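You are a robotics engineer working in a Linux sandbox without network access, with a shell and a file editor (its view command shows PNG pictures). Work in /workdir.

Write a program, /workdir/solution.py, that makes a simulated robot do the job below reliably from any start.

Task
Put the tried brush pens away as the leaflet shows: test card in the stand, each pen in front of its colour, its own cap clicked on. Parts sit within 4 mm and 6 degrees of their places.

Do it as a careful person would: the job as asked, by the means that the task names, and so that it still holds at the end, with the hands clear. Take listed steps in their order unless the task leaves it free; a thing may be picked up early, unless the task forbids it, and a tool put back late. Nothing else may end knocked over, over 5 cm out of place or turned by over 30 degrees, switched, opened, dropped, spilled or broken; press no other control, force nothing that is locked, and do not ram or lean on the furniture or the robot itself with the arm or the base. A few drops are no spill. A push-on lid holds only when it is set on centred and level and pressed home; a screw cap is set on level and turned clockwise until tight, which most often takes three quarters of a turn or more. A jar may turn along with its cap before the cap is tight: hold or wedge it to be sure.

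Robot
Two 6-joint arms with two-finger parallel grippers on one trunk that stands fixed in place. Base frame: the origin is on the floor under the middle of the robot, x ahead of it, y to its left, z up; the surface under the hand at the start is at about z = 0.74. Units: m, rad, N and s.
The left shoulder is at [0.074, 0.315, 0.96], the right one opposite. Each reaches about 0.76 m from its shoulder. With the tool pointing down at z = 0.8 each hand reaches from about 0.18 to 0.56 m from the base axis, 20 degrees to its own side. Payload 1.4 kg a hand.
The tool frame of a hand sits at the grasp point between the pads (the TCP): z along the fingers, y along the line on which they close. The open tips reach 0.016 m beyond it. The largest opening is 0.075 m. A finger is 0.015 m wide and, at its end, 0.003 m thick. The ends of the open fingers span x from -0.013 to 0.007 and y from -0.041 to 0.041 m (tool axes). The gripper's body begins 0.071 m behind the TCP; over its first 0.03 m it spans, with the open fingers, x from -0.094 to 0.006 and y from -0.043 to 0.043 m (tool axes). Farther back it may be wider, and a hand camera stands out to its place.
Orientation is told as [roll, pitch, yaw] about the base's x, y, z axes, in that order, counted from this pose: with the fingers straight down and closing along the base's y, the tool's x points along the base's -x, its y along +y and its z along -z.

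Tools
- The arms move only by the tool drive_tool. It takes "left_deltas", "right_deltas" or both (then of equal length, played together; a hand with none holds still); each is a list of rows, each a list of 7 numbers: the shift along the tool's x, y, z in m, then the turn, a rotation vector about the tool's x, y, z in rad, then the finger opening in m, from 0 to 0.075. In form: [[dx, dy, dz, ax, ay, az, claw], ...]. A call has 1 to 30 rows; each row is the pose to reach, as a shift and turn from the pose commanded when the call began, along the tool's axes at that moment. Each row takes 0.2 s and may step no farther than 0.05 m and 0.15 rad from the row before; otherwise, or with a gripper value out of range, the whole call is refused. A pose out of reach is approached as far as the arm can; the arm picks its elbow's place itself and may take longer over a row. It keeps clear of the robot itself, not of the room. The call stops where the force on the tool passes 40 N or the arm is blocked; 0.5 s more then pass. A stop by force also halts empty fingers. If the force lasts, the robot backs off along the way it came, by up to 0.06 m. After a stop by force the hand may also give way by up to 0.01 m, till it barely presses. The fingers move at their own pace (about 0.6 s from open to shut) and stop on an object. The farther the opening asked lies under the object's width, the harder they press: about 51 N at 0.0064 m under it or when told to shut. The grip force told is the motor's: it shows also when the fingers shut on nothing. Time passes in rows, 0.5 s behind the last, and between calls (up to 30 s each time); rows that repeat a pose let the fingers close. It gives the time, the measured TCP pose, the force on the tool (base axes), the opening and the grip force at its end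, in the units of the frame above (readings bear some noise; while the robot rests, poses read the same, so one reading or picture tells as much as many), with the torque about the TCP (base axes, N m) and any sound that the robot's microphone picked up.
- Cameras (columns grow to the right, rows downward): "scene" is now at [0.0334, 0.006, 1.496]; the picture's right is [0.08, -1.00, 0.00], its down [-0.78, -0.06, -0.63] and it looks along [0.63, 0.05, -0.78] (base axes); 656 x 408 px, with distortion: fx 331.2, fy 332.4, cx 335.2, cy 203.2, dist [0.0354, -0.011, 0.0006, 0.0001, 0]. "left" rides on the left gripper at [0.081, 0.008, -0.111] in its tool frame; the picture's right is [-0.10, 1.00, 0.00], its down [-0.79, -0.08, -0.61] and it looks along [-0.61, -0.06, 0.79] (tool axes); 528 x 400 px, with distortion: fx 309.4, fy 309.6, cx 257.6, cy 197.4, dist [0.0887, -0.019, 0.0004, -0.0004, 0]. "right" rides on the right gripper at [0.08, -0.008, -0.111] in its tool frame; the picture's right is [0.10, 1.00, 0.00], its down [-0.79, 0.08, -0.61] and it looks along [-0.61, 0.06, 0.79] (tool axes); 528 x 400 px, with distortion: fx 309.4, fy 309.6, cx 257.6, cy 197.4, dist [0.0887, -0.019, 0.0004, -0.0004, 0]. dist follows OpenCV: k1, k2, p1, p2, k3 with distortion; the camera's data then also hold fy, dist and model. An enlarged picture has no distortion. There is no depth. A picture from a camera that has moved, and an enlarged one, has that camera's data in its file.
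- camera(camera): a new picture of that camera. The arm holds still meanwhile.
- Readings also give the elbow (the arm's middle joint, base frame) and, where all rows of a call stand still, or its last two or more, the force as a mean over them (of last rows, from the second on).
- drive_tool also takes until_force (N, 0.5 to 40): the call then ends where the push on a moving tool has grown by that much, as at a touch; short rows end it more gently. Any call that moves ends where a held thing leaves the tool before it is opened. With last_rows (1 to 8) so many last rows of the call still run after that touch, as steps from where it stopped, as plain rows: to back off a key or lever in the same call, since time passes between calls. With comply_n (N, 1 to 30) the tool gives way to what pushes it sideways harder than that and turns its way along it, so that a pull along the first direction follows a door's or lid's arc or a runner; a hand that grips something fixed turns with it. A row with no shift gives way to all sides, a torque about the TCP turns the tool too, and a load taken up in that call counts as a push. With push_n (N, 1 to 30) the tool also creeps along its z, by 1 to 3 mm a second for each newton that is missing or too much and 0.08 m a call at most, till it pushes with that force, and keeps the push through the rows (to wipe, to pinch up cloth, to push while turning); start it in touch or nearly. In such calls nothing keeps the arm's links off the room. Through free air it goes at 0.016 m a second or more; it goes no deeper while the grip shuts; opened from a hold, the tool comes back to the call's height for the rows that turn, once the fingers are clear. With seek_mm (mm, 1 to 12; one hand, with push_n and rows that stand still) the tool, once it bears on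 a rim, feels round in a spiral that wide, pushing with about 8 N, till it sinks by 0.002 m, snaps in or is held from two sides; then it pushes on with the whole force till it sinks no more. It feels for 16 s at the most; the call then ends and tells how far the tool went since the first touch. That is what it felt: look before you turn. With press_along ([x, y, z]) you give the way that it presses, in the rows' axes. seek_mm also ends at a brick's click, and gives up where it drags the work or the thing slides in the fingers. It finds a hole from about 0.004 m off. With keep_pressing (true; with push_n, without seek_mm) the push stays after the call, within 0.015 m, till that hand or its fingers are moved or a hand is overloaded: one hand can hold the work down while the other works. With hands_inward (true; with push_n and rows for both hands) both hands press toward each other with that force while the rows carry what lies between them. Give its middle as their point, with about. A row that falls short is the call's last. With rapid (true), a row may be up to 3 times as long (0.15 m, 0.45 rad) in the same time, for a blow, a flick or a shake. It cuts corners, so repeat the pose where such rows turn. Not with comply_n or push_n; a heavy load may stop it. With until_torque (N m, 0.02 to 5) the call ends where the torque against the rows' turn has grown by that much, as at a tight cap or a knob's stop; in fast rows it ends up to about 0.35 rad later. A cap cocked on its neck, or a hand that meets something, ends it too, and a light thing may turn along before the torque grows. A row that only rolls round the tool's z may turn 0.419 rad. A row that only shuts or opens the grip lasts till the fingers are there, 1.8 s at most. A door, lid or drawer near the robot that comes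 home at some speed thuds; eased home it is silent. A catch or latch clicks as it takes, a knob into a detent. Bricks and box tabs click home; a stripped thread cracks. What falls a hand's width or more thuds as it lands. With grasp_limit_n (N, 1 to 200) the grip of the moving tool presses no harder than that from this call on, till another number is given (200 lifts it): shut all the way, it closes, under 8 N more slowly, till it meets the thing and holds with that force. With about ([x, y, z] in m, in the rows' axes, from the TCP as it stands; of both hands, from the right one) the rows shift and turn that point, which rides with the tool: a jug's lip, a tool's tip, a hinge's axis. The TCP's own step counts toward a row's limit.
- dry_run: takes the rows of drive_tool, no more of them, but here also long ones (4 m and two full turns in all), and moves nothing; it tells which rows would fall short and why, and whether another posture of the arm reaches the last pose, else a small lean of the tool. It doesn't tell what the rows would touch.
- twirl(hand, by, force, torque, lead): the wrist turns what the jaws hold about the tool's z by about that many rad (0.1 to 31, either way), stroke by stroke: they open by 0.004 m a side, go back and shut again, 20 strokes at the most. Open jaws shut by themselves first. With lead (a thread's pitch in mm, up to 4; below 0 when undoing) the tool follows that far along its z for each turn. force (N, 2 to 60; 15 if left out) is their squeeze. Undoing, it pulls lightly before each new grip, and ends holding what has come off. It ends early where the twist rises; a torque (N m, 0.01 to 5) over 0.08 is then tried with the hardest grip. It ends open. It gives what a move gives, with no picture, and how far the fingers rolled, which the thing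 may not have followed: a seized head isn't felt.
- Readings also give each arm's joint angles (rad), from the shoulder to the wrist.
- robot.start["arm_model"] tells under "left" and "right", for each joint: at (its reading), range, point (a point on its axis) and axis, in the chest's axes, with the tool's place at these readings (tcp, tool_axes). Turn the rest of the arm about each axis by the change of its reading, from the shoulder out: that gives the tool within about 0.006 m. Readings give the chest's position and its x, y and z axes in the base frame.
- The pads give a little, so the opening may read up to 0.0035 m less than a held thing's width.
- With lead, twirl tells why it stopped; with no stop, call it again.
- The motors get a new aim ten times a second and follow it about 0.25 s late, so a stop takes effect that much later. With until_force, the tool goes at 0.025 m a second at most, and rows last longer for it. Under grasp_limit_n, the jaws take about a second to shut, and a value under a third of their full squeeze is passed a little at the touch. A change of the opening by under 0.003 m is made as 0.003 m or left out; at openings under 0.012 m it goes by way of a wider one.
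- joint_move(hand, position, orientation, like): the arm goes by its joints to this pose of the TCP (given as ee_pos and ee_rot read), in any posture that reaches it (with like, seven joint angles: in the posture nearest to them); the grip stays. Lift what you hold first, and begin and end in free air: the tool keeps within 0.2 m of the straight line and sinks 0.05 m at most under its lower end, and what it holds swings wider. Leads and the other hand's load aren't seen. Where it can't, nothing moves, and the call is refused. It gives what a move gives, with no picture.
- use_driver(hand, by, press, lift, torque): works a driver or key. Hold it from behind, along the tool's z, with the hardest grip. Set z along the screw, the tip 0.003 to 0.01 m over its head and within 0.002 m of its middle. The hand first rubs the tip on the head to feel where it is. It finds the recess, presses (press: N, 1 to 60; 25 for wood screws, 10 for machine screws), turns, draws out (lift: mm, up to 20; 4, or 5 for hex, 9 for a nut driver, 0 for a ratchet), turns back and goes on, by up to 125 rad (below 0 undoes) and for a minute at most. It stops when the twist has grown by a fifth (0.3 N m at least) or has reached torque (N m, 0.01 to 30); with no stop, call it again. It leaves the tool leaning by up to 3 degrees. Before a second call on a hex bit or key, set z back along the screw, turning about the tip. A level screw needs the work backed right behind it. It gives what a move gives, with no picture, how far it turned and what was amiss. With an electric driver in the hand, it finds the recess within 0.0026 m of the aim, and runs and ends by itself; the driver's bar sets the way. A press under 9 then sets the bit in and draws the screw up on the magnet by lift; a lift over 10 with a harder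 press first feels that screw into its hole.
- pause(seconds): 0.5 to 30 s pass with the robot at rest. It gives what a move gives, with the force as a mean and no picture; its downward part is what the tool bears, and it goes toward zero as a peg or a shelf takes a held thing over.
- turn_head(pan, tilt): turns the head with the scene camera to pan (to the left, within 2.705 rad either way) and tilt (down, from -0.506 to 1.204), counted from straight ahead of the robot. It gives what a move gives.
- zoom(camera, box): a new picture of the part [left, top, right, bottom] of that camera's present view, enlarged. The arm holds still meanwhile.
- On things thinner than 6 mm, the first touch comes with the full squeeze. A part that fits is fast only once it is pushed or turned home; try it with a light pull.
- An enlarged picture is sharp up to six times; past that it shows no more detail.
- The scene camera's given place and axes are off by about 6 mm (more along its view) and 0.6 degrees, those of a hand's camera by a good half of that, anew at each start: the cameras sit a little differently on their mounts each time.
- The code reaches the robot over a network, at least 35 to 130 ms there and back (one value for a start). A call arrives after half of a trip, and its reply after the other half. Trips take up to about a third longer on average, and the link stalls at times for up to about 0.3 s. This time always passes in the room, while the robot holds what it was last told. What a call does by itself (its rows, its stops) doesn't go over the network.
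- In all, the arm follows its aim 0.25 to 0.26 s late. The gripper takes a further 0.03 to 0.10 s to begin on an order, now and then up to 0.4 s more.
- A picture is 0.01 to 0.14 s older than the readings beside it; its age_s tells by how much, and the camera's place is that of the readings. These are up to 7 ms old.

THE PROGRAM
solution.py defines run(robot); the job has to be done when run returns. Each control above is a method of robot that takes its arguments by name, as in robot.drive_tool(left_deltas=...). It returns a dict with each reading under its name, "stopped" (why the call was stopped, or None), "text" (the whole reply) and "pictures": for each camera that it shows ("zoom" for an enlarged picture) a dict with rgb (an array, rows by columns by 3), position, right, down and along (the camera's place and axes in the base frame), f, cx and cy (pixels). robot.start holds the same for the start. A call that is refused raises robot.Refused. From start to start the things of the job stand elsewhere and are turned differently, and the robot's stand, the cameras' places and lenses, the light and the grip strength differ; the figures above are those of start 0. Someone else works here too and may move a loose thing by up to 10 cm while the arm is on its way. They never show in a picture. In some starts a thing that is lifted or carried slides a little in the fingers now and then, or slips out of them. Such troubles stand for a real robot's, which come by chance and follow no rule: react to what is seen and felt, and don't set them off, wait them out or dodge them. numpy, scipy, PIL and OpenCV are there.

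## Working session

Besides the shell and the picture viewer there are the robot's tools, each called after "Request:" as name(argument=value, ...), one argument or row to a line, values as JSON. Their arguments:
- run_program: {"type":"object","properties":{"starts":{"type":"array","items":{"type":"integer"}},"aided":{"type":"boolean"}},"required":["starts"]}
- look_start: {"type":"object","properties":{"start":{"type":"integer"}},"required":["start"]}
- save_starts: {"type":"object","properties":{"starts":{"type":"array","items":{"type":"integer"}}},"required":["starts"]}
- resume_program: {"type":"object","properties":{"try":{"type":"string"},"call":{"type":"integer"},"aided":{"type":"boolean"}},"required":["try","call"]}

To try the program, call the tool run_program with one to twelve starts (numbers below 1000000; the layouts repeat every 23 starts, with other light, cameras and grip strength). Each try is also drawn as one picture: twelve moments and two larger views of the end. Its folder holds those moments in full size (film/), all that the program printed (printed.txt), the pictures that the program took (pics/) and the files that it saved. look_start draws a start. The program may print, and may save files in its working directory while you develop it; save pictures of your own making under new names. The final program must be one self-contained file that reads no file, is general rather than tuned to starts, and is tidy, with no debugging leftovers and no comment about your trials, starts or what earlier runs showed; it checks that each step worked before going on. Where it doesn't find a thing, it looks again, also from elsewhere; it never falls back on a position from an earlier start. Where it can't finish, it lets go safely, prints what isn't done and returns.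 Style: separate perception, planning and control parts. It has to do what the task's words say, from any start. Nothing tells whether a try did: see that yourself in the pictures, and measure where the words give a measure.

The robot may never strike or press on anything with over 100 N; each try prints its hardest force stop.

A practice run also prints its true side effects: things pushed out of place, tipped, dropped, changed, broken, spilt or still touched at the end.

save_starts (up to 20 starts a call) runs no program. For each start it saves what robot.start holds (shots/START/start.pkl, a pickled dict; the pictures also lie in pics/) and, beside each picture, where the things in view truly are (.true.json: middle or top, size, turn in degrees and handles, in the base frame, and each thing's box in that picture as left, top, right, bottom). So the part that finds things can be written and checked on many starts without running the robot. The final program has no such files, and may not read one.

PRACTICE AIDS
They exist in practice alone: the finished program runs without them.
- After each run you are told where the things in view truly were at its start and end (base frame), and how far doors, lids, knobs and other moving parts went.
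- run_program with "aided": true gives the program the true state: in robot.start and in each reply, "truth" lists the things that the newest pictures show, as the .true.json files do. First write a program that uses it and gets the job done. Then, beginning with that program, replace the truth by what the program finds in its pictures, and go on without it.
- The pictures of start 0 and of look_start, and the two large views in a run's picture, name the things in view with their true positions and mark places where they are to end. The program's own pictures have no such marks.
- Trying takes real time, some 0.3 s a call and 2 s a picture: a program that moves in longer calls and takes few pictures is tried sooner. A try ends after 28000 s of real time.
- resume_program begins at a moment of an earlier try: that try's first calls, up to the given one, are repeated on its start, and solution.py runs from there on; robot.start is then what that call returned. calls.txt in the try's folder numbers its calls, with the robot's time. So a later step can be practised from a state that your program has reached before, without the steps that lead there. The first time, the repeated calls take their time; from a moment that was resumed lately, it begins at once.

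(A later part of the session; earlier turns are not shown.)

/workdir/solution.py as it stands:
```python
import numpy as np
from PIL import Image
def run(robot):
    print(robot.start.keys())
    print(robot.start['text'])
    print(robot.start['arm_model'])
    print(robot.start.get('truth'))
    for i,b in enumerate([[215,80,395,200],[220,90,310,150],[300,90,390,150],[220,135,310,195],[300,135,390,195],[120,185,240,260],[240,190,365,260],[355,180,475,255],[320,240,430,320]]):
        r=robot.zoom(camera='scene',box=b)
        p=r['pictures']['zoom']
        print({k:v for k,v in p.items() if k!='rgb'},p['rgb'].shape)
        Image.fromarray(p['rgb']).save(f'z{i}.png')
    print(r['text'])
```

View /tmp/c.png

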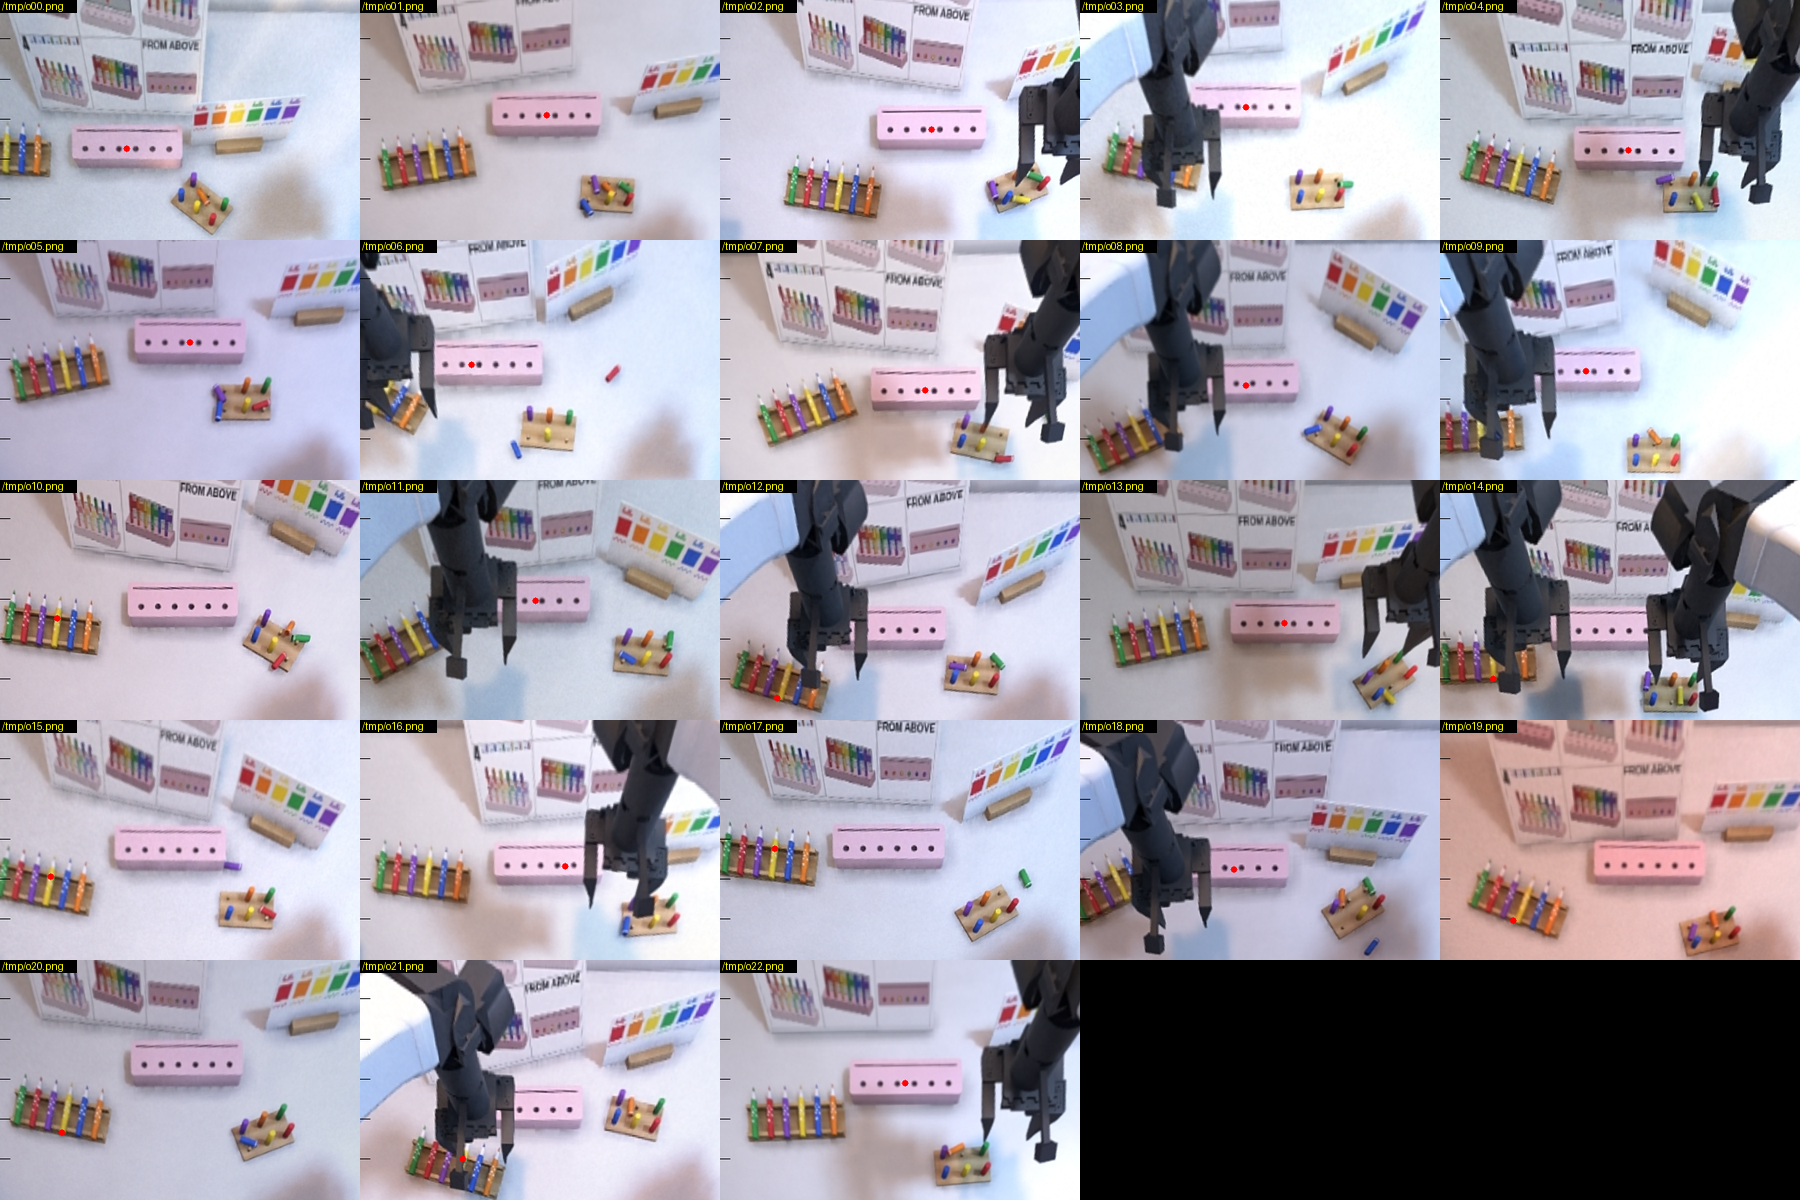

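```bash
cd /workdir; cat > src/kin0.py <<'E'
import math, pickle, time
import numpy as np
import cv2
from scipy.spatial.transform import Rotation
np.set_printoptions(precision=4,suppress=True,linewidth=170)
UP=np.array([0,0,1.])
def unit(v):
    v=np.asarray(v,float); return v/np.linalg.norm(v,axis=-1,keepdims=True)
def rot(v): return Rotation.from_rotvec(v).as_matrix()
def rotvec(R): return Rotation.from_matrix(R).as_rotvec()
def pose(R,p):
    T=np.eye(4);T[:3,:3]=R;T[:3,3]=p;return T
def inv(T): return pose(T[:3,:3].T,-T[:3,:3].T@T[:3,3])
DOWN=np.diag([-1.,1,-1])
def read_pose(r,h): return pose(Rotation.from_euler('xyz',r[h+'_ee_rot']).as_matrix()@DOWN,r[h+'_ee_pos'])
def euler(T): return Rotation.from_matrix(T[:3,:3]@DOWN).as_euler('xyz')
def Rz(a): c,s=np.cos(a),np.sin(a); return np.array([[c,-s,0],[s,c,0],[0,0,1]])
def Ry(a): c,s=np.cos(a),np.sin(a); return np.array([[c,0,s],[0,1,0],[-s,0,c]])
def Rx(a): c,s=np.cos(a),np.sin(a); return np.array([[1,0,0],[0,c,-s],[0,s,c]])
L1,L2,A2,L3,L4,OFF=0.264,math.hypot(.245,.06),math.atan2(.06,.245),0.074,0.1663,0.044
# q: yaw(+z), shoulder(+y), elbow(+y), wrist pitch(+y), wrist yaw(+z, 0 straight), roll(+x)
def to_q(h,j):
    s=-1 if h=='left' else 1
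    return np.array([s*j[0],j[1],j[3],j[4],-s*(j[5]-np.pi/2),s*j[6]])
def from_q(h,q):
    s=-1 if h=='left' else 1
    return [s*q[0],q[1],0,q[2],q[3],np.pi/2-s*q[4],s*q[5]]
BASE={'left':np.array([0.06,0.3,0.96]),'right':np.array([0.06,-0.3,0.96])}
TOOL=np.array([[0,0,1.],[0,1,0],[-1,0,0]])
def chain(h,q):
    R=Rz(q[0]);p=BASE[h].copy();P=[p];A=[UP]
    p=p+R@[0.02,0,0];P.append(p);A.append(R[:,1]);R=R@Ry(q[1])
    p=p+R@[0,0,L1];P.append(p);A.append(R[:,1]);R=R@Ry(q[2]-np.pi/2)
    p=p+R@[.245,0,.06];P.append(p);A.append(R[:,1]);R=R@Ry(q[3])
    p=p+R@[L3,0,0];P.append(p);A.append(R[:,2]);R=R@Rz(q[4])
    P.append(p);A.append(R[:,0]);R=R@Rx(q[5])
    p=p+R@[L4,0,-OFF]
    return pose(R@TOOL,p),np.array(P),np.array(A)
def fk(h,q): return chain(h,q)[0]
def ik(h,T):
    """batched; returns q and slack"""
    T=np.asarray(T);x,z,p=T[...,:3,0],T[...,:3,2],T[...,:3,3]
    W=p-L4*z-OFF*x-BASE[h]
    q0=np.arctan2(W[...,1],W[...,0]);c,s=np.cos(q0),np.sin(q0)
    zr,zt,zu=z[...,0]*c+z[...,1]*s,-z[...,0]*s+z[...,1]*c,z[...,2]
    q4=np.arcsin(np.clip(zt,-1,1));ph=np.arctan2(-zu,zr)
    n=np.stack([np.sin(ph)*c,np.sin(ph)*s,np.cos(ph)],-1);l=np.cross(n,z)
    q5=np.arctan2((x*l).sum(-1),-(x*n).sum(-1))
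    r=np.hypot(W[...,0],W[...,1])-0.02-L3*np.cos(ph);u=W[...,2]+L3*np.sin(ph)
    d=np.hypot(r,u)
    bend=np.arccos(np.clip((d*d-L1**2-L2**2)/(2*L1*L2),-1,1))
    q1=np.arctan2(r,u)-np.arctan2(L2*np.sin(bend),L1+L2*np.cos(bend))
    q2=bend+A2
    q3=ph-(q1+q2-np.pi/2)
    q3=(q3+np.pi)%(2*np.pi)-np.pi
    return np.stack([q0,q1,q2,q3,q4,q5],-1),L1+L2-d
def feasible(h,T,m=0.05,slack=0.002):
    q,s=ik(h,T)
    return (s>slack)&(abs(q[...,3])<1.536-m)&(abs(q[...,4])<1.536-m)&(abs(q[...,5])<2.059-m)&(q[...,2]<3.05-m)&(q[...,1]>-1.5)&(q[...,1]<2.05-m)
def tool(p,yaw,pitch,roll=0.):
    """pitch: below the level"""
    return pose(Rz(yaw)@Ry(pitch)@Rx(roll)@TOOL,p)
E
cat > t1.py <<'E'
import sys;sys.path.insert(0,'src')
from kin0 import *
import json,glob
for s in [0,3]:
    st=pickle.load(open(f'shots/{s}/start.pkl','rb'))
    for h in ['left','right']:
        q=to_q(h,st['arm_model'][h]['at']);T=fk(h,q)
        print(h,q,ik(h,T)[0]-q,T[:3,3]-st[h+'_ee_pos'],euler(T)-st[h+'_ee_rot'])
# card: least lean
for s in range(23):
    T={}
    for f in glob.glob(f'shots/{s}/pics/*.true.json'):
        for t in json.load(open(f))['things']: T[t['name']]=t
    c=T['pen test card'];a=np.radians(c['yaw']);u=np.array([np.cos(a),np.sin(a),0]);n=np.cross(UP,u)
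    res=[]
    for lean in range(0,50,2):
        Ts=[];k=[]
        for off,dz in [(0.115,0.05),(0.115,0.02),(0.06,0.05),(0,0.05),(-0.06,0.05),(-0.115,0.05),(-0.115,0.02)]:
          for ang in range(-90,91,10):
            for fl in [1,-1]:
                z0=-UP*np.cos(np.radians(ang))-u*np.sin(np.radians(ang))
                z=z0*np.cos(np.radians(lean))+n*np.sin(np.radians(lean));y=fl*(n*np.cos(np.radians(lean))-z0*np.sin(np.radians(lean)))
                if abs(off)<0.1 and abs(ang)>60: continue
                if off*ang<0 and abs(ang)>60: continue
                Ts.append(pose(np.c_[np.cross(y,z),y,z],np.array(c['centre'])+u*off+UP*dz));k.append((off,dz,ang,fl))
        ok=feasible('right',np.array(Ts),0.02,0.001)
        if ok.any(): print(s,c['centre'],c['yaw'],'lean',lean,ok.sum(),[k[i] for i in np.nonzero(ok)[0]][:6]);break
    else: print(s,'none')
E
python3 t1.py
```

```text
left [0.8168 0.0599 1.8075 1.2704 0.0052 0.8067] [ 0. -0.  0. -0.  0. -0.] [0.0001 0.0002 0.0001] [-0.0006 -0.0009 -0.0009]
right [-0.3534  0.1047  1.638   1.4064 -0.0098 -0.3437] [-0. -0.  0. -0.  0. -0.] [ 0.      0.0003 -0.0001] [ 0.0003 -0.0006  0.0002]
left [-0.5543  0.2955  1.5209  1.317  -0.0077 -0.547 ] [ 0. -0.  0.  0.  0.  0.] [-0.0001 -0.0003 -0.    ] [ 0.0002  0.001  -0.0003]
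right [-0.5707  0.0888  1.7752  1.2788 -0.0091 -0.5629] [ 0.  0.  0. -0. -0.  0.] [-0.0002 -0.0002  0.0001] [-0.      0.0009 -0.0009]
0 [0.577, -0.154, 0.808] -85.0 lean 0 17 [(-0.06, 0.05, 30, 1), (-0.06, 0.05, 40, 1), (-0.06, 0.05, 50, 1), (-0.06, 0.05, 50, -1), (-0.06, 0.05, 60, 1), (-0.06, 0.05, 60, -1)]
1 [0.689, -0.364, 0.808] -80.0 lean 14 3 [(0, 0.05, -60, -1), (-0.115, 0.05, -90, 1), (-0.115, 0.02, -90, 1)]
2 [0.719, -0.392, 0.808] -76.0 lean 8 2 [(-0.115, 0.05, -90, 1), (-0.115, 0.02, -90, 1)]
3 [0.743, -0.272, 0.808] -62.0 lean 4 1 [(-0.115, 0.05, -90, 1)]
4 [0.719, -0.323, 0.808] -103.0 lean 22 1 [(0.115, 0.05, 90, -1)]
5 [0.74, -0.35, 0.808] -85.0 lean 32 5 [(0.06, 0.05, -60, 1), (0, 0.05, -60, 1), (-0.115, 0.05, -90, 1), (-0.115, 0.05, -80, 1), (-0.115, 0.02, -80, 1)]
6 [0.776, -0.126, 0.808] -63.0 lean 44 5 [(-0.115, 0.05, -90, 1), (-0.115, 0.05, -80, 1), (-0.115, 0.05, -70, 1), (-0.115, 0.02, -80, 1), (-0.115, 0.02, -70, 1)]
7 [0.62, -0.354, 0.808] -109.0 lean 0 2 [(-0.115, 0.05, 60, 1), (-0.115, 0.02, 60, 1)]
8 [0.697, -0.275, 0.808] -122.0 lean 0 20 [(0.115, 0.05, 40, 1), (0.115, 0.05, 50, 1), (0.115, 0.05, 60, 1), (0.115, 0.05, 60, -1), (0.115, 0.05, 70, 1), (0.115, 0.05, 70, -1)]
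9 [0.779, -0.197, 0.808] -120.0 lean 0 4 [(0.115, 0.05, 80, -1), (0.115, 0.05, 90, -1), (0.115, 0.02, 80, -1), (0.115, 0.02, 90, -1)]
10 [0.798, -0.316, 0.808] -118.0 lean 20 1 [(0.115, 0.05, 90, -1)]
11 [0.664, -0.269, 0.808] -115.0 lean 0 18 [(0.115, 0.05, 50, 1), (0.115, 0.05, 60, 1), (0.115, 0.05, 60, -1), (0.115, 0.05, 70, -1), (0.115, 0.05, 80, -1), (0.115, 0.02, 40, 1)]
12 [0.679, -0.302, 0.808] -63.0 lean 2 9 [(0, 0.05, -60, -1), (-0.06, 0.05, -60, 1), (-0.06, 0.05, -60, -1), (-0.115, 0.05, -80, 1), (-0.115, 0.05, -80, -1), (-0.115, 0.05, -70, 1)]
13 [0.684, -0.275, 0.808] -83.0 lean 18 2 [(0.115, 0.05, -60, 1), (0.115, 0.02, -60, 1)]
14 [0.596, -0.311, 0.808] -97.0 lean 0 8 [(-0.115, 0.05, 50, 1), (-0.115, 0.05, 60, 1), (-0.115, 0.05, 60, -1), (-0.115, 0.02, 40, 1), (-0.115, 0.02, 50, 1), (-0.115, 0.02, 50, -1)]
15 [0.669, -0.241, 0.808] -116.0 lean 0 31 [(0.115, 0.05, 30, 1), (0.115, 0.05, 40, 1), (0.115, 0.05, 50, 1), (0.115, 0.05, 50, -1), (0.115, 0.05, 60, 1), (0.115, 0.05, 60, -1)]
16 [0.588, -0.351, 0.808] -83.0 lean 0 41 [(0.115, 0.05, -60, 1), (0.115, 0.05, -60, -1), (0.115, 0.05, -50, 1), (0.115, 0.05, -50, -1), (0.115, 0.05, -40, -1), (0.115, 0.05, -30, -1)]
17 [0.732, -0.27, 0.808] -65.0 lean 6 1 [(-0.115, 0.05, -90, 1)]
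18 [0.599, -0.228, 0.808] -97.0 lean 0 21 [(0, 0.05, 30, 1), (0, 0.05, 40, 1), (0, 0.05, 50, 1), (0, 0.05, 50, -1), (0, 0.05, 60, 1), (0, 0.05, 60, -1)]
19 [0.651, -0.328, 0.808] -88.0 lean 10 1 [(0.115, 0.02, -60, 1)]
20 [0.775, -0.343, 0.808] -79.0 lean 34 3 [(-0.115, 0.05, -90, 1), (-0.115, 0.05, -80, 1), (-0.115, 0.02, -80, 1)]
21 [0.706, -0.283, 0.808] -74.0 lean 16 2 [(-0.115, 0.05, -90, 1), (-0.115, 0.02, -90, 1)]
22 [0.723, -0.354, 0.808] -78.0 lean 14 1 [(-0.115, 0.05, -90, 1)]
```

```bash
cd /workdir; cat > src/ctl0.py <<'E'
LOG=[]
class Rig:
    def __init__(s,robot):
        s.r=robot;s.last=robot.start
        s.cmd={h:read_pose(robot.start,h) for h in BASE};s.claw={h:0.075 for h in BASE}
    def q(s,h): return to_q(h,s.last[h+'_joint angles'])
    def T(s,h): return read_pose(s.last,h)
    def log(s,tag,r):
        if 'left_ee_pos' in r: s.last=r
        LOG.append(dict(tag=tag,cmd={h:s.cmd[h].copy() for h in BASE},r=r,last={k:v for k,v in s.last.items() if k!='pictures'}));return r
    def rows(s,h,Ts,claw=None,tag='',**kw):
        if claw is not None: s.claw[h]=claw
        r=None
        while len(Ts):
            I=inv(s.cmd[h]);rows=[]
            for T in Ts[:30]:
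                D=I@T;w=rotvec(D[:3,:3])
                if np.linalg.norm(w)>2.6: break
                rows.append([*map(float,D[:3,3]),*map(float,w),float(s.claw[h])])
            r=s.r.drive_tool(**{h+'_deltas':rows},**kw)
            s.cmd[h]=Ts[len(rows)-1];Ts=Ts[len(rows):]
            s.log(tag or 'drive '+h,r)
            if r['stopped']: print('STOP',r['text']);break
        return r
    def line(s,h,T,step=0.03,ang=0.12,**kw):
        A=s.cmd[h];w=rotvec(A[:3,:3].T@T[:3,:3]);d=T[:3,3]-A[:3,3]
        n=max(1,int(np.ceil(max(np.linalg.norm(d)/step,np.linalg.norm(w)/ang))))
        return s.rows(h,[pose(A[:3,:3]@rot(w*k/n),A[:3,3]+d*k/n) for k in range(1,n+1)],**kw)
    def go(s,h,T,**kw):
        a,b=ik(h,s.cmd[h])[0],ik(h,T)[0];n=1
        assert feasible(h,T,0.01,0.0),(h,ik(h,T))
        while True:
            Ts=[fk(h,a+(b-a)*k/n) for k in range(n+1)];Ts[0]=s.cmd[h]
            if all(np.linalg.norm(B[:3,3]-A[:3,3])<0.04 and np.linalg.norm(rotvec(A[:3,:3].T@B[:3,:3]))<0.13 for A,B in zip(Ts,Ts[1:])): break
            n+=1
            assert n<200
        return s.rows(h,Ts[1:],**kw)
    def err(s,h,T):
        M=s.T(h);return np.r_[(M[:3,3]-T[:3,3])*1e3,np.degrees(rotvec(M[:3,:3]@T[:3,:3].T))]
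    def cam(s,c,tag=''): return s.log(tag or 'cam '+c,s.r.camera(camera=c))
    def zoom(s,c,box,tag=''): return s.log(tag or 'zoom '+c,s.r.zoom(camera=c,box=[int(b) for b in box]))
def dump(): pickle.dump(LOG,open('log.pkl','wb'))
E
cat > e1.py <<'E'
def run(robot):
    g=Rig(robot);t0=time.time()
    try:
        print(robot.dry_run(left_deltas=[[0,0,0,0,0,0,0.075],[-0.9,0,0,0,0,0,0.075]]))
        r=g.line('left',pose(DOWN,[0.25,0.45,1.0]));print(r['text'],r.keys(),r['pictures'].keys(),time.time()-t0)
        T=tool([0.42,0.1,0.95],-0.8,0.7)
        r=robot.joint_move(hand='left',position=list(T[:3,3]),orientation=list(euler(T)));g.cmd['left']=T;g.log('jm',r);print(r['text'],time.time()-t0)
        print(g.err('left',T))
        r=robot.pause(seconds=1);g.log('p',r);print(r['text'],g.err('left',T))
        for ax in [0,1,2]:
          for sg in [1,-1]:
            for k in range(5):
                T=T.copy();T[ax,3]+=0.001*sg
                r=g.line('left',T);print(ax,sg,g.T('left')[:3,3],g.err('left',T),r['left_ft_force'],np.array(g.q('left')-ik('left',T)[0]),round(time.time()-t0,1),r['time'])
    finally: dump()
E
cat src/kin0.py src/ctl0.py e1.py > solution.py
```

```text
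(no output)
```

Request:
run_program(
  starts=[0],
)

```text
start 0: the program ran to its end; ended at 29 s after 34 calls; force stops 0; side effects: none; picture: runs/004_start0/film.png
truly, at the start (base frame, m): pen test card middle [0.577, -0.154, 0.808], turned -85.0 degrees; red brush pen middle [0.553, 0.522, 0.76], turned -92.0 degrees; orange brush pen middle [0.547, 0.363, 0.76], turned -92.0 degrees; yellow brush pen middle [0.55, 0.443, 0.76], turned -92.0 degrees; green brush pen middle [0.554, 0.562, 0.76], turned -92.0 degrees; blue brush pen middle [0.548, 0.403, 0.76], turned -92.0 degrees; purple brush pen middle [0.551, 0.482, 0.76], turned -92.0 degrees; red pen cap middle [0.358, -0.084, 0.77], turned -128.0 degrees; orange pen cap middle [0.424, -0.062, 0.755], turned 123.0 degrees; yellow pen cap middle [0.389, -0.045, 0.77], turned -128.0 degrees; green pen cap middle [0.398, -0.115, 0.77], turned -128.0 degrees; blue pen cap middle [0.42, -0.005, 0.77], turned -128.0 degrees; purple pen cap middle [0.459, -0.036, 0.77], turned -128.0 degrees; notched pen rest middle [0.533, 0.463, 0.749], turned -92.0 degrees; wooden peg board middle [0.409, -0.06, 0.75], turned -128.0 degrees
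truly, at the end (base frame, m): pen test card middle [0.577, -0.154, 0.808], turned -85.0 degrees; red brush pen middle [0.553, 0.522, 0.76], turned -92.0 degrees; yellow brush pen middle [0.55, 0.443, 0.76], turned -92.0 degrees; green brush pen middle [0.554, 0.562, 0.76], turned -92.0 degrees; blue brush pen middle [0.548, 0.403, 0.76], turned -92.0 degrees; purple brush pen middle [0.551, 0.482, 0.76], turned -92.0 degrees; red pen cap middle [0.358, -0.084, 0.77], turned -128.0 degrees; orange pen cap middle [0.424, -0.062, 0.755], turned 123.0 degrees; yellow pen cap middle [0.389, -0.045, 0.77], turned -128.0 degrees; green pen cap middle [0.398, -0.115, 0.77], turned -128.0 degrees; blue pen cap middle [0.42, -0.005, 0.77], turned -128.0 degrees; purple pen cap middle [0.459, -0.036, 0.77], turned -128.0 degrees; pink pen stand middle [0.55, 0.13, 0.76], turned -90.0 degrees; wooden peg board middle [0.409, -0.06, 0.75], turned -128.0 degrees; leaflet middle [0.746, 0.152, 0.873], turned -91.0 degrees; wooden card rest middle [0.575, -0.155, 0.751], turned -85.0 degrees
2  0.0133  0.0002] 7.8 15.6
1 1 [0.4196 0.1056 0.9474] [-0.4     0.6    -2.6     0.6963  0.4179  0.3324] [1.6, -1.2, 0.2] [-0.0041  0.0068 -0.0043  0.0095  0.0145 -0.0019] 8.1 16.4
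1 -1 [0.4195 0.1056 0.9474] [-0.5     1.6    -2.6     0.6963  0.4179  0.3324] [2.0, -0.2, 0.9] [-0.0012  0.0034 -0.003   0.0102  0.0123  0.0002] 8.7 17.2
1 -1 [0.419  0.1043 0.9481] [-1.      1.3    -1.9     0.6145  0.3373  0.1607] [1.8, -0.4, 0.0] [-0.0013  0.002  -0.0017  0.0109  0.0102  0.0022] 9.1 18.0
1 -1 [0.4186 0.1036 0.9479] [-1.4     1.6    -2.1     0.6148  0.3366  0.0461] [0.0, 0.4, 0.3] [-0.0004  0.0006 -0.0003  0.0116  0.0081  0.0043] 9.4 18.8
1 -1 [0.418  0.1023 0.9481] [-2.      1.3    -1.9     0.6153  0.3357 -0.1258] [0.3, 0.9, 0.1] [-0.0025 -0.0009  0.001   0.0123  0.0059  0.0063] 9.8 19.6
1 -1 [0.4179 0.1019 0.9481] [-2.1     1.9    -1.9     0.6153  0.3357 -0.1258] [-1.7, 1.0, -1.1] [ 0.0004 -0.0023  0.0023  0.013   0.0038  0.0083] 10.1 20.4
2 1 [0.418  0.1014 0.9487] [-2.      1.4    -2.3     0.6259  0.2419 -0.153 ] [-0.3, 0.5, -0.5] [-0.0016 -0.001   0.0042  0.0088  0.0038  0.0083] 10.5 21.3
2 1 [0.4187 0.101  0.95  ] [-1.3     1.     -2.      0.5947  0.1086 -0.18  ] [-0.3, 0.9, -0.4] [-0.0016  0.0003  0.0031  0.0047  0.0038  0.0083] 10.8 22.1
2 1 [0.4193 0.1005 0.9514] [-0.7     0.5    -1.6     0.4546 -0.0768 -0.2502] [-0.7, 0.2, -0.7] [-0.0016  0.0015  0.003   0.0005  0.0038  0.0083] 11.4 22.9
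2 1 [0.4208 0.1    0.9534] [ 0.8     0.     -0.6     0.3491 -0.3811 -0.1313] [-1.6, 0.5, -1.4] [-0.0016  0.0028 -0.0001 -0.0036  0.0038  0.0083] 11.7 23.7
2 1 [0.4213 0.0996 0.9548] [ 1.3    -0.4    -0.2     0.2655 -0.4602 -0.2454] [-0.1, 0.0, -1.4] [-0.0016  0.002  -0.0002 -0.0058  0.0038  0.0083] 12.1 24.5
2 -1 [0.4211 0.0996 0.9546] [ 1.1    -0.4     0.6     0.2655 -0.4602 -0.2454] [0.1, 0.2, -0.2] [-0.0016  0.0008 -0.0031 -0.0016  0.0038  0.0083] 12.5 25.3
2 -1 [0.421  0.0995 0.9544] [ 1.     -0.5     1.4     0.3488 -0.3814 -0.2459] [1.0, 0.4, 0.0] [-0.0036  0.0015 -0.006   0.0025  0.0038  0.0083] 12.8 26.1
2 -1 [0.4204 0.1001 0.9528] [ 0.4     0.1     0.8     0.3813 -0.2487 -0.1621] [1.0, -0.2, 0.1] [-0.0016  0.0003 -0.0059  0.0067  0.0038  0.0083] 13.2 26.9
2 -1 [0.4195 0.1003 0.9519] [-0.5     0.3     0.9     0.5217 -0.064  -0.2067] [1.9, -1.2, -0.1] [-0.0016 -0.003  -0.0048  0.0108  0.0038  0.0083] 13.5 27.7
2 -1 [0.4191 0.1003 0.951 ] [-0.9     0.3     1.      0.5119  0.0295 -0.1797] [0.2, 0.8, 1.4] [-0.0016 -0.0023 -0.0057  0.015   0.0038  0.0083] 14.1 28.5
```

```bash
cd /workdir; cat runs/002*/printed.txt | cut -c1-400; ls runs/002*/pics | head; head -5 runs/002*/calls.txt | cut -c1-300
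```

```text
cat: 'runs/002*/printed.txt': No such file or directory
ls: cannot access 'runs/002*/pics': No such file or directory
head: cannot open 'runs/002*/calls.txt' for reading: No such file or directory
```

```bash
cd /workdir; cat runs/004*/printed.txt | cut -c1-300; ls runs/004*/pics | head; head -5 runs/004*/calls.txt | cut -c1-300
```

```text
{'stopped': None, 'text': 'left hand would fall short: row 2 (row 2: joint 4 at its end (1 is at the shoulder); short by 0.706 m and 0.0 rad; no clear posture reaches the last pose from here)', 'left hand would fall short': 'row 2 (row 2: joint 4 at its end (1 is at the shoulder); short by 0.706 m a
time: 1.3
left_ee_pos: [0.2522, 0.4523, 0.9978]
left_ee_rot: [0.005, -0.005, -0.022]
left_ft_force: [-0.5, -0.5, -0.9]
left_torque: [0.04, 0.02, -0.06]
left_width: 0.0749
left_finger_force: 0.0
left_joint angles: [-0.569, 0.026, 0.0, 1.726, 1.381, 1.573, -0.592]
left_elbow: [0.083, 0.3149, 1.2239]
right_ee_pos: [0.2945, -0.4044, 1.0]
right_ee_rot: [-0.007, 0.011, -0.01]
right_ft_force: [-0.2, -0.4, 0.2]
right_torque: [0.02, 0.03, 0.02]
right_width: 0.0749
right_finger_force: 0.1
right_joint angles: [-0.354, 0.105, 0.0, 1.637, 1.407, 1.581, -0.344]
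right_elbow: [0.1051, -0.316, 1.2229]
left joints allow a turn about the tool's z of: [1.396, -2.793]
chest position: [-0.0001, -0.0, 0.96]
chest axes: [[1.0, 0.0, 0.0], [0.0, 1.0, 0.0], [0.0, 0.0, 1.0]]
head pan, tilt: [0.077, 0.894] dict_keys(['stopped', 'text', 'time', 'left_ee_pos', 'left_ee_rot', 'left_ft_force', 'left_torque', 'left_width', 'left_finger_force', 'left_joint angles', 'left_elbow', 'right_ee_pos', 'right_ee_rot', 'right_ft_force', 'right_torque', 'right_width', 'right_finger_forc
time: 2.8
left_ee_pos: [0.4146, 0.1057, 0.9443]
left_ee_rot: [0.007, -0.828, -0.808]
left_ft_force: [1.2, -0.9, 0.9]
left_torque: [0.06, 0.02, 0.01]
left_width: 0.0749
left_finger_force: 0.1
left_joint angles: [0.417, 0.023, 0.0, 2.122, 0.206, 1.293, -0.272]
left_elbow: [0.084, 0.2891, 1.224]
right_ee_pos: [0.2944, -0.4045, 1.0]
right_ee_rot: [-0.007, 0.011, -0.01]
right_ft_force: [0.5, 0.5, -0.3]
right_torque: [-0.02, -0.02, 0.0]
right_width: 0.0749
right_finger_force: 0.0
right_joint angles: [-0.354, 0.105, 0.0, 1.637, 1.407, 1.581, -0.344]
right_elbow: [0.1049, -0.317, 1.2229]
chest position: [-0.0001, -0.0, 0.96]
chest axes: [[1.0, -0.0001, 0.0], [0.0001, 1.0, 0.0], [0.0, 0.0, 1.0]]
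head pan, tilt: [0.077, 0.894] 1.420639991760254
[-5.4     5.7    -5.7     1.9496  1.5105 -0.1571]
time: 4.3
left_ee_pos: [0.4186, 0.1017, 0.9484]
left_ee_rot: [0.012, -0.857, -0.81]
left_ft_force: [0.7, -0.6, 0.4]
left_mean force: [1.17, -0.38, 0.46]
left_torque: [0.01, 0.02, -0.01]
left_width: 0.0749
left_finger_force: 0.1
left_joint angles: [0.421, 0.023, 0.0, 2.124, 0.175, 1.292, -0.262]
left_elbow: [0.084, 0.2891, 1.224]
right_ee_pos: [0.2945, -0.4044, 1.0]
right_ee_rot: [-0.007, 0.011, -0.01]
right_ft_force: [-0.3, 0.8, -0.7]
right_mean force: [0.13, 0.05, -0.11]
right_torque: [-0.01, 0.01, 0.04]
right_width: 0.0749
right_finger_force: 0.0
right_joint angles: [-0.353, 0.105, 0.0, 1.637, 1.407, 1.581, -0.344]
right_elbow: [0.105, -0.3161, 1.223]
chest position: [-0.0001, -0.0, 0.96]
chest axes: [[1.0, 0.0, 0.0], [0.0, 1.0, 0.0], [0.0, 0.0, 1.0]]
head pan, tilt: [0.077, 0.894] [-1.4     1.7    -1.6     0.8793  0.226  -0.0501]
0 1 [0.4189 0.1021 0.9483] [-2.1    2.1   -1.7    0.962  0.306  0.064] [-2.1, 0.9, -0.2] [-0.0029 -0.0018  0.001   0.0146  0.0117  0.0074] 2.5 5.1
0 1 [0.42   0.1023 0.9483] [-2.      2.3    -1.7     0.9616  0.307   0.1786] [-2.0, 0.1, -0.1] [-0.0022 -0.0023  0.0016  0.0142  0.0127  0.0065] 3.1 6.0
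0 1 [0.4201 0.1022 0.9483] [-2.9     2.2    -1.7     0.8788  0.2277  0.179 ] [-1.8, 0.5, 0.6] [-0.0034 -0.0057  0.0052  0.0138  0.0136  0.0056] 3.5 6.8
0 1 [0.4222 0.1019 0.9484] [-1.8     1.9    -1.6     0.8527  0.2554  0.2501] [-1.7, 0.3, -0.3] [-0.0027 -0.0022  0.0019  0.0133  0.0125  0.0048] 3.9 7.6
0 1 [0.4223 0.1018 0.9485] [-2.7     1.8    -1.5     0.8527  0.2554  0.2501] [-2.6, 0.4, 0.0] [-0.0039 -0.0056  0.0035  0.0129  0.0134  0.0039] 4.3 8.4
0 -1 [0.4224 0.1018 0.9486] [-1.6     1.8    -1.4     0.8527  0.2554  0.2501] [-1.7, 0.3, -0.3] [-0.0027 -0.0022 -0.0001  0.0133  0.0125  0.0048] 4.8 9.2
0 -1 [0.4223 0.1016 0.9486] [-0.7     1.6    -1.4     0.8527  0.2554  0.2501] [-0.6, -0.4, -0.5] [-0.0014  0.0013 -0.0018  0.0138  0.0116  0.0056] 5.1 10.0
0 -1 [0.4217 0.1014 0.9482] [-0.3     1.4    -1.8     0.853   0.2545  0.1355] [1.6, -0.6, -0.3] [-0.0002  0.0027 -0.0044  0.0122  0.0107  0.0065] 5.5 10.8
0 -1 [0.4208 0.101  0.9482] [-0.2     1.     -1.8     0.8533  0.2537  0.0209] [1.8, -1.1, 0.5] [-0.0029  0.0052 -0.006   0.0126  0.0097  0.0074] 6.0 11.6
0 -1 [0.42   0.1014 0.9485] [ 0.      1.4    -1.5     0.8533  0.2537  0.0209] [2.2, -0.2, 0.0] [-0.0016  0.0047 -0.0057  0.013   0.0088  0.0083] 6.4 12.4
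1 1 [0.4198 0.1015 0.9486] [-0.2     0.5    -1.4     0.7446  0.2013 -0.0223] [2.0, -0.5, -0.2] [-0.0045  0.0041 -0.007   0.0123  0.0109  0.0063] 6.7 13.2
1 1 [0.42   0.103  0.9486] [ 0.      1.     -1.4     0.796   0.1489  0.2368] [2.1, -0.4, 0.1] [-0.0034  0.0046 -0.0053  0.0116  0.0131  0.0043] 7.1 14.0
1 1 [0.4194 0.1042 0.9476] [-0.6     1.2    -2.4     0.8005  0.3101  0.3348] [2.4, -1.3, 0.4] [-0.0033  0.004  -0.0027  0.0109  0.0132  0.0022] 7.4 14.8
1 1 [0.4195 0.1045 0.9476] [-0.5     0.5    -2.4     0.7487  0.3635  0.2477] [1.7, -1.2, 0.7] [-0.0062  0.0054 -0.004   0.0102  0.0133  0.0002] 7.8 15.6
1 1 [0.4196 0.1056 0.9474] [-0.4     0.6    -2.6     0.6963  0.4179  0.3324] [1.6, -1.2, 0.2] [-0.0041  0.0068 -0.0043  0.0095  0.0145 -0.0019] 8.1 16.4
1 -1 [0.4195 0.1056 0.9474] [-0.5     1.6    -2.6     0.6963  0.4179  0.3324] [2.0, -0.2, 0.9] [-0.0012  0.0034 -0.003   0.0102  0.0123  0.0002] 8.7 17.2
1 -1 [0.419  0.1043 0.9481] [-1.      1.3    -1.9     0.6145  0.3373  0.1607] [1.8, -0.4, 0.0] [-0.0013  0.002  -0.0017  0.0109  0.0102  0.0022] 9.1 18.0
1 -1 [0.4186 0.1036 0.9479] [-1.4     1.6    -2.1     0.6148  0.3366  0.0461] [0.0, 0.4, 0.3] [-0.0004  0.0006 -0.0003  0.0116  0.0081  0.0043] 9.4 18.8
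1 -1 [0.418  0.1023 0.9481] [-2.      1.3    -1.9     0.6153  0.3357 -0.1258] [0.3, 0.9, 0.1] [-0.0025 -0.0009  0.001   0.0123  0.0059  0.0063] 9.8 19.6
1 -1 [0.4179 0.1019 0.9481] [-2.1     1.9    -1.9     0.6153  0.3357 -0.1258] [-1.7, 1.0, -1.1] [ 0.0004 -0.0023  0.0023  0.013   0.0038  0.0083] 10.1 20.4
2 1 [0.418  0.1014 0.9487] [-2.      1.4    -2.3     0.6259  0.2419 -0.153 ] [-0.3, 0.5, -0.5] [-0.0016 -0.001   0.0042  0.0088  0.0038  0.0083] 10.5 21.3
2 1 [0.4187 0.101  0.95  ] [-1.3     1.     -2.      0.5947  0.1086 -0.18  ] [-0.3, 0.9, -0.4] [-0.0016  0.0003  0.0031  0.0047  0.0038  0.0083] 10.8 22.1
2 1 [0.4193 0.1005 0.9514] [-0.7     0.5    -1.6     0.4546 -0.0768 -0.2502] [-0.7, 0.2, -0.7] [-0.0016  0.0015  0.003   0.0005  0.0038  0.0083] 11.4 22.9
2 1 [0.4208 0.1    0.9534] [ 0.8     0.     -0.6     0.3491 -0.3811 -0.1313] [-1.6, 0.5, -1.4] [-0.0016  0.0028 -0.0001 -0.0036  0.0038  0.0083] 11.7 23.7
2 1 [0.4213 0.0996 0.9548] [ 1.3    -0.4    -0.2     0.2655 -0.4602 -0.2454] [-0.1, 0.0, -1.4] [-0.0016  0.002  -0.0002 -0.0058  0.0038  0.0083] 12.1 24.5
2 -1 [0.4211 0.0996 0.9546] [ 1.1    -0.4     0.6     0.2655 -0.4602 -0.2454] [0.1, 0.2, -0.2] [-0.0016  0.0008 -0.0031 -0.0016  0.0038  0.0083] 12.5 25.3
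2 -1 [0.421  0.0995 0.9544] [ 1.     -0.5     1.4     0.3488 -0.3814 -0.2459] [1.0, 0.4, 0.0] [-0.0036  0.0015 -0.006   0.0025  0.0038  0.0083] 12.8 26.1
2 -1 [0.4204 0.1001 0.9528] [ 0.4     0.1     0.8     0.3813 -0.2487 -0.1621] [1.0, -0.2, 0.1] [-0.0016  0.0003 -0.0059  0.0067  0.0038  0.0083] 13.2 26.9
2 -1 [0.4195 0.1003 0.9519] [-0.5     0.3     0.9     0.5217 -0.064  -0.2067] [1.9, -1.2, -0.1] [-0.0016 -0.003  -0.0048  0.0108  0.0038  0.0083] 13.5 27.7
2 -1 [0.4191 0.1003 0.951 ] [-0.9     0.3     1.      0.5119  0.0295 -0.1797] [0.2, 0.8, 1.4] [-0.0016 -0.0023 -0.0057  0.015   0.0038  0.0083] 14.1 28.5
000_left.json
000_left.png
000_right.json
000_right.png
000_scene.json
000_scene.png
1 0.1 s dry_run
2 1.3 s drive_tool
3 2.8 s joint_move
4 4.3 s pause
5 5.1 s drive_tool
```

```bash
cd /workdir; cat > e2.py <<'E'
GP=np.array([[0,0,0.016],[0,.04,0.016],[0,-.04,0.016],[.11,.03,-.1],[.11,-.03,-.1],[.11,0,-.15],[-.094,.05,-.07],[-.094,-.05,-.07],[0,.05,-.07],[0,-.05,-.07]])
def safe(h,a,b):
    for k in np.linspace(0,1,15):
        T=fk(h,a+(b-a)*k);P=GP@T[:3,:3].T+T[:3,3]
        if P[:,2].min()<0.885 or P[:,0].max()>0.66 or P[:,0].min()<0.17: return False
    return True
def run(robot):
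    g=Rig(robot);rng=np.random.default_rng(1)
    try:
        PARK={h:tool([0.2,0.52*s,1.0],0.9*s,np.pi/2) for h,s in (('left',1),('right',-1))}
        for h in BASE: g.go(h,PARK[h])
        g.cam('scene')
        for b in [[215,80,395,200],[120,185,240,260],[240,190,365,260],[355,180,475,255],[320,240,430,320],[200,80,480,260]]: g.zoom('scene',b)
        for h in BASE:
            n=0
            while n<32:
                cam=np.array([rng.uniform(0.25,0.55),rng.uniform(-0.25,0.45),rng.uniform(0.92,1.15)])
                tgt=np.array([0.62,0.13,0.80])+rng.normal(0,0.02,3)
                d=unit(tgt-cam);yaw=np.arctan2(d[1],d[0]);pit=-np.arcsin(d[2])
                R=Rz(yaw)@Ry(pit)@Rx(rng.uniform(-2.2,2.2))@Ry(0.36)@TOOL
                T=pose(R,cam-R@[0.081,0,-0.111])
                if not feasible(h,T,0.1,0.004) or not safe(h,ik(h,g.cmd[h])[0],ik(h,T)[0]): continue
                g.go(h,T);g.log('pause',robot.pause(seconds=1.0));g.cam(h,'cal '+h);n+=1
                print(h,n,g.q(h),g.err(h,T))
            g.go(h,PARK[h])
        A=tool([0.42,0.06,1.02],-0.9,0.3)
        g.go('left',A)
        g.go('right',tool([0.36,-0.13,1.0],0.9,0.5))
        for roll,cl in [(0,0.075),(0,0.014),(1.57,0.014),(-1.57,0.014),(-1.57,0.075)]:
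            A=tool([0.42,0.06,1.02],-0.3,0.3,roll);g.go('left',A,claw=cl);g.log('pause',robot.pause(seconds=1.0))
            g.cam('right','grip');g.cam('left','grip');g.cam('scene','grip');g.zoom('scene',[150,60,450,260],'grip')
    finally: dump()
E
cat src/kin0.py src/ctl0.py e2.py > solution.py
```

```text
(no output)
```

Request:
run_program(
  starts=[0],
)

```text
start 0: the simulator could not run this start; take another
```

```bash
cd /workdir; ls runs; ls runs/$(ls runs | tail -1); cat runs/$(ls runs | tail -1)/printed.txt | tail -20; tail -3 runs/$(ls runs | tail -1)/calls.txt; free -m; df -h . | tail -1
```

```text
001_start0
004_start0
005_start0
pics
printed.txt
solution.py
               total        used        free      shared  buff/cache   available
Mem:            3984         203        3876          13          51        3780
Swap:              0           0           0
/dev/vda        252G  1.5G   80G   2% /tail: cannot open 'runs/005_start0/calls.txt' for reading: No such file or directory
```

```bash
cd /workdir; ls -la --time-style=full-iso runs/005_start0 runs/005_start0/pics | head -40; cat > /tmp/chk.py <<'E'
exec(open('/workdir/solution.py').read())
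for h,s in (('left',1),('right',-1)):
    q=ik(h,tool([0.2,0.52*s,1.0],0.9*s,np.pi/2))[0]
    print(h,'park pose passes safe():',safe(h,q,q))
E
timeout 60 python3 /tmp/chk.py
```

```text
runs/005_start0:
total 24
drwxr-xr-x 4 agent agent 4096 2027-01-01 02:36:30.012730392 +0000 .
drwxr-xr-x 5 agent agent 4096 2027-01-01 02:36:29.672730377 +0000 ..
drwxr-xr-x 2 agent agent 4096 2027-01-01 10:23:10.017911385 +0000 .link
drwxr-xr-x 2 agent agent 4096 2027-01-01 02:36:35.552724508 +0000 pics
-rw-r--r-- 1 agent agent    0 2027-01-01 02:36:29.992730391 +0000 printed.txt
-rw-r--r-- 1 agent agent 7063 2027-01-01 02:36:29.682933830 +0000 solution.py

runs/005_start0/pics:
total 3896
drwxr-xr-x 2 agent agent   4096 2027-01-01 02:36:35.552724508 +0000 .
drwxr-xr-x 4 agent agent   4096 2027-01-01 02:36:30.012730392 +0000 ..
-rw-r--r-- 1 agent agent    276 1970-01-01 00:00:00.000000000 +0000 000_left.json
-rw-r--r-- 1 agent agent 290760 1970-01-01 00:00:00.000000000 +0000 000_left.png
-rw-r--r-- 1 agent agent    277 1970-01-01 00:00:00.000000000 +0000 000_right.json
-rw-r--r-- 1 agent agent 277956 1970-01-01 00:00:00.000000000 +0000 000_right.png
-rw-r--r-- 1 agent agent    273 1970-01-01 00:00:00.000000000 +0000 000_scene.json
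-rw-r--r-- 1 agent agent 410215 1970-01-01 00:00:00.000000000 +0000 000_scene.png
-rw-r--r-- 1 agent agent    273 1970-01-01 00:00:00.000000000 +0000 003_scene.json
-rw-r--r-- 1 agent agent 406105 1970-01-01 00:00:00.000000000 +0000 003_scene.png
-rw-r--r-- 1 agent agent    197 1970-01-01 00:00:00.000000000 +0000 004_zoom.json
-rw-r--r-- 1 agent agent 451204 1970-01-01 00:00:00.000000000 +0000 004_zoom.png
-rw-r--r-- 1 agent agent    198 1970-01-01 00:00:00.000000000 +0000 005_zoom.json
-rw-r--r-- 1 agent agent 422903 1970-01-01 00:00:00.000000000 +0000 005_zoom.png
-rw-r--r-- 1 agent agent    196 1970-01-01 00:00:00.000000000 +0000 006_zoom.json
-rw-r--r-- 1 agent agent 404489 1970-01-01 00:00:00.000000000 +0000 006_zoom.png
-rw-r--r-- 1 agent agent    198 1970-01-01 00:00:00.000000000 +0000 007_zoom.json
-rw-r--r-- 1 agent agent 410514 1970-01-01 00:00:00.000000000 +0000 007_zoom.png
-rw-r--r-- 1 agent agent    198 1970-01-01 00:00:00.000000000 +0000 008_zoom.json
-rw-r--r-- 1 agent agent 404935 1970-01-01 00:00:00.000000000 +0000 008_zoom.png
-rw-r--r-- 1 agent agent    196 1970-01-01 00:00:00.000000000 +0000 009_zoom.json
-rw-r--r-- 1 agent agent 441390 1970-01-01 00:00:00.000000000 +0000 009_zoom.png
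left park pose passes safe(): False
right park pose passes safe(): False
```

```bash
cd /workdir
cat > src/dog.py <<'E'
import faulthandler
faulthandler.dump_traceback_later(WATCH, exit=True)
E
cat > mock.py <<'E'
import pickle,sys,numpy as np
ns={};exec(open('solution.py').read(),ns)
st=pickle.load(open('shots/0/start.pkl','rb'))
class R:
    start=st;Refused=RuntimeError;n=0
    def __getattr__(s,k):
        def f(**kw):
            R.n+=1;d=dict(st);d['pictures']=dict(st['pictures'],zoom=st['pictures']['scene']);return d
        return f
ns['dump']=lambda:None;ns['print']=lambda *a,**k:None
ns['run'](R());print('mock calls',R.n)
E
python3 - <<'E'
s=open('e2.py').read()
s=s.replace("P[:,0].min()<0.17","P[:,0].min()<0.10").replace("            while n<32:\n","            for _ in range(20000):\n                if n>=32: break\n")
open('e2.py','w').write(s)
E
sed -i 's/        while True:/        for _ in range(200):/; s/        while len(Ts):/        for _ in range(50):\n            if not len(Ts): break/' src/ctl0.py
(sed 's/WATCH/600/' src/dog.py; cat src/kin0.py src/ctl0.py e2.py) > solution.py; time timeout 120 python3 mock.py
```

```text
mock calls 242
real	0m1.627s
user	0m1.279s
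sys	0m0.070s
```

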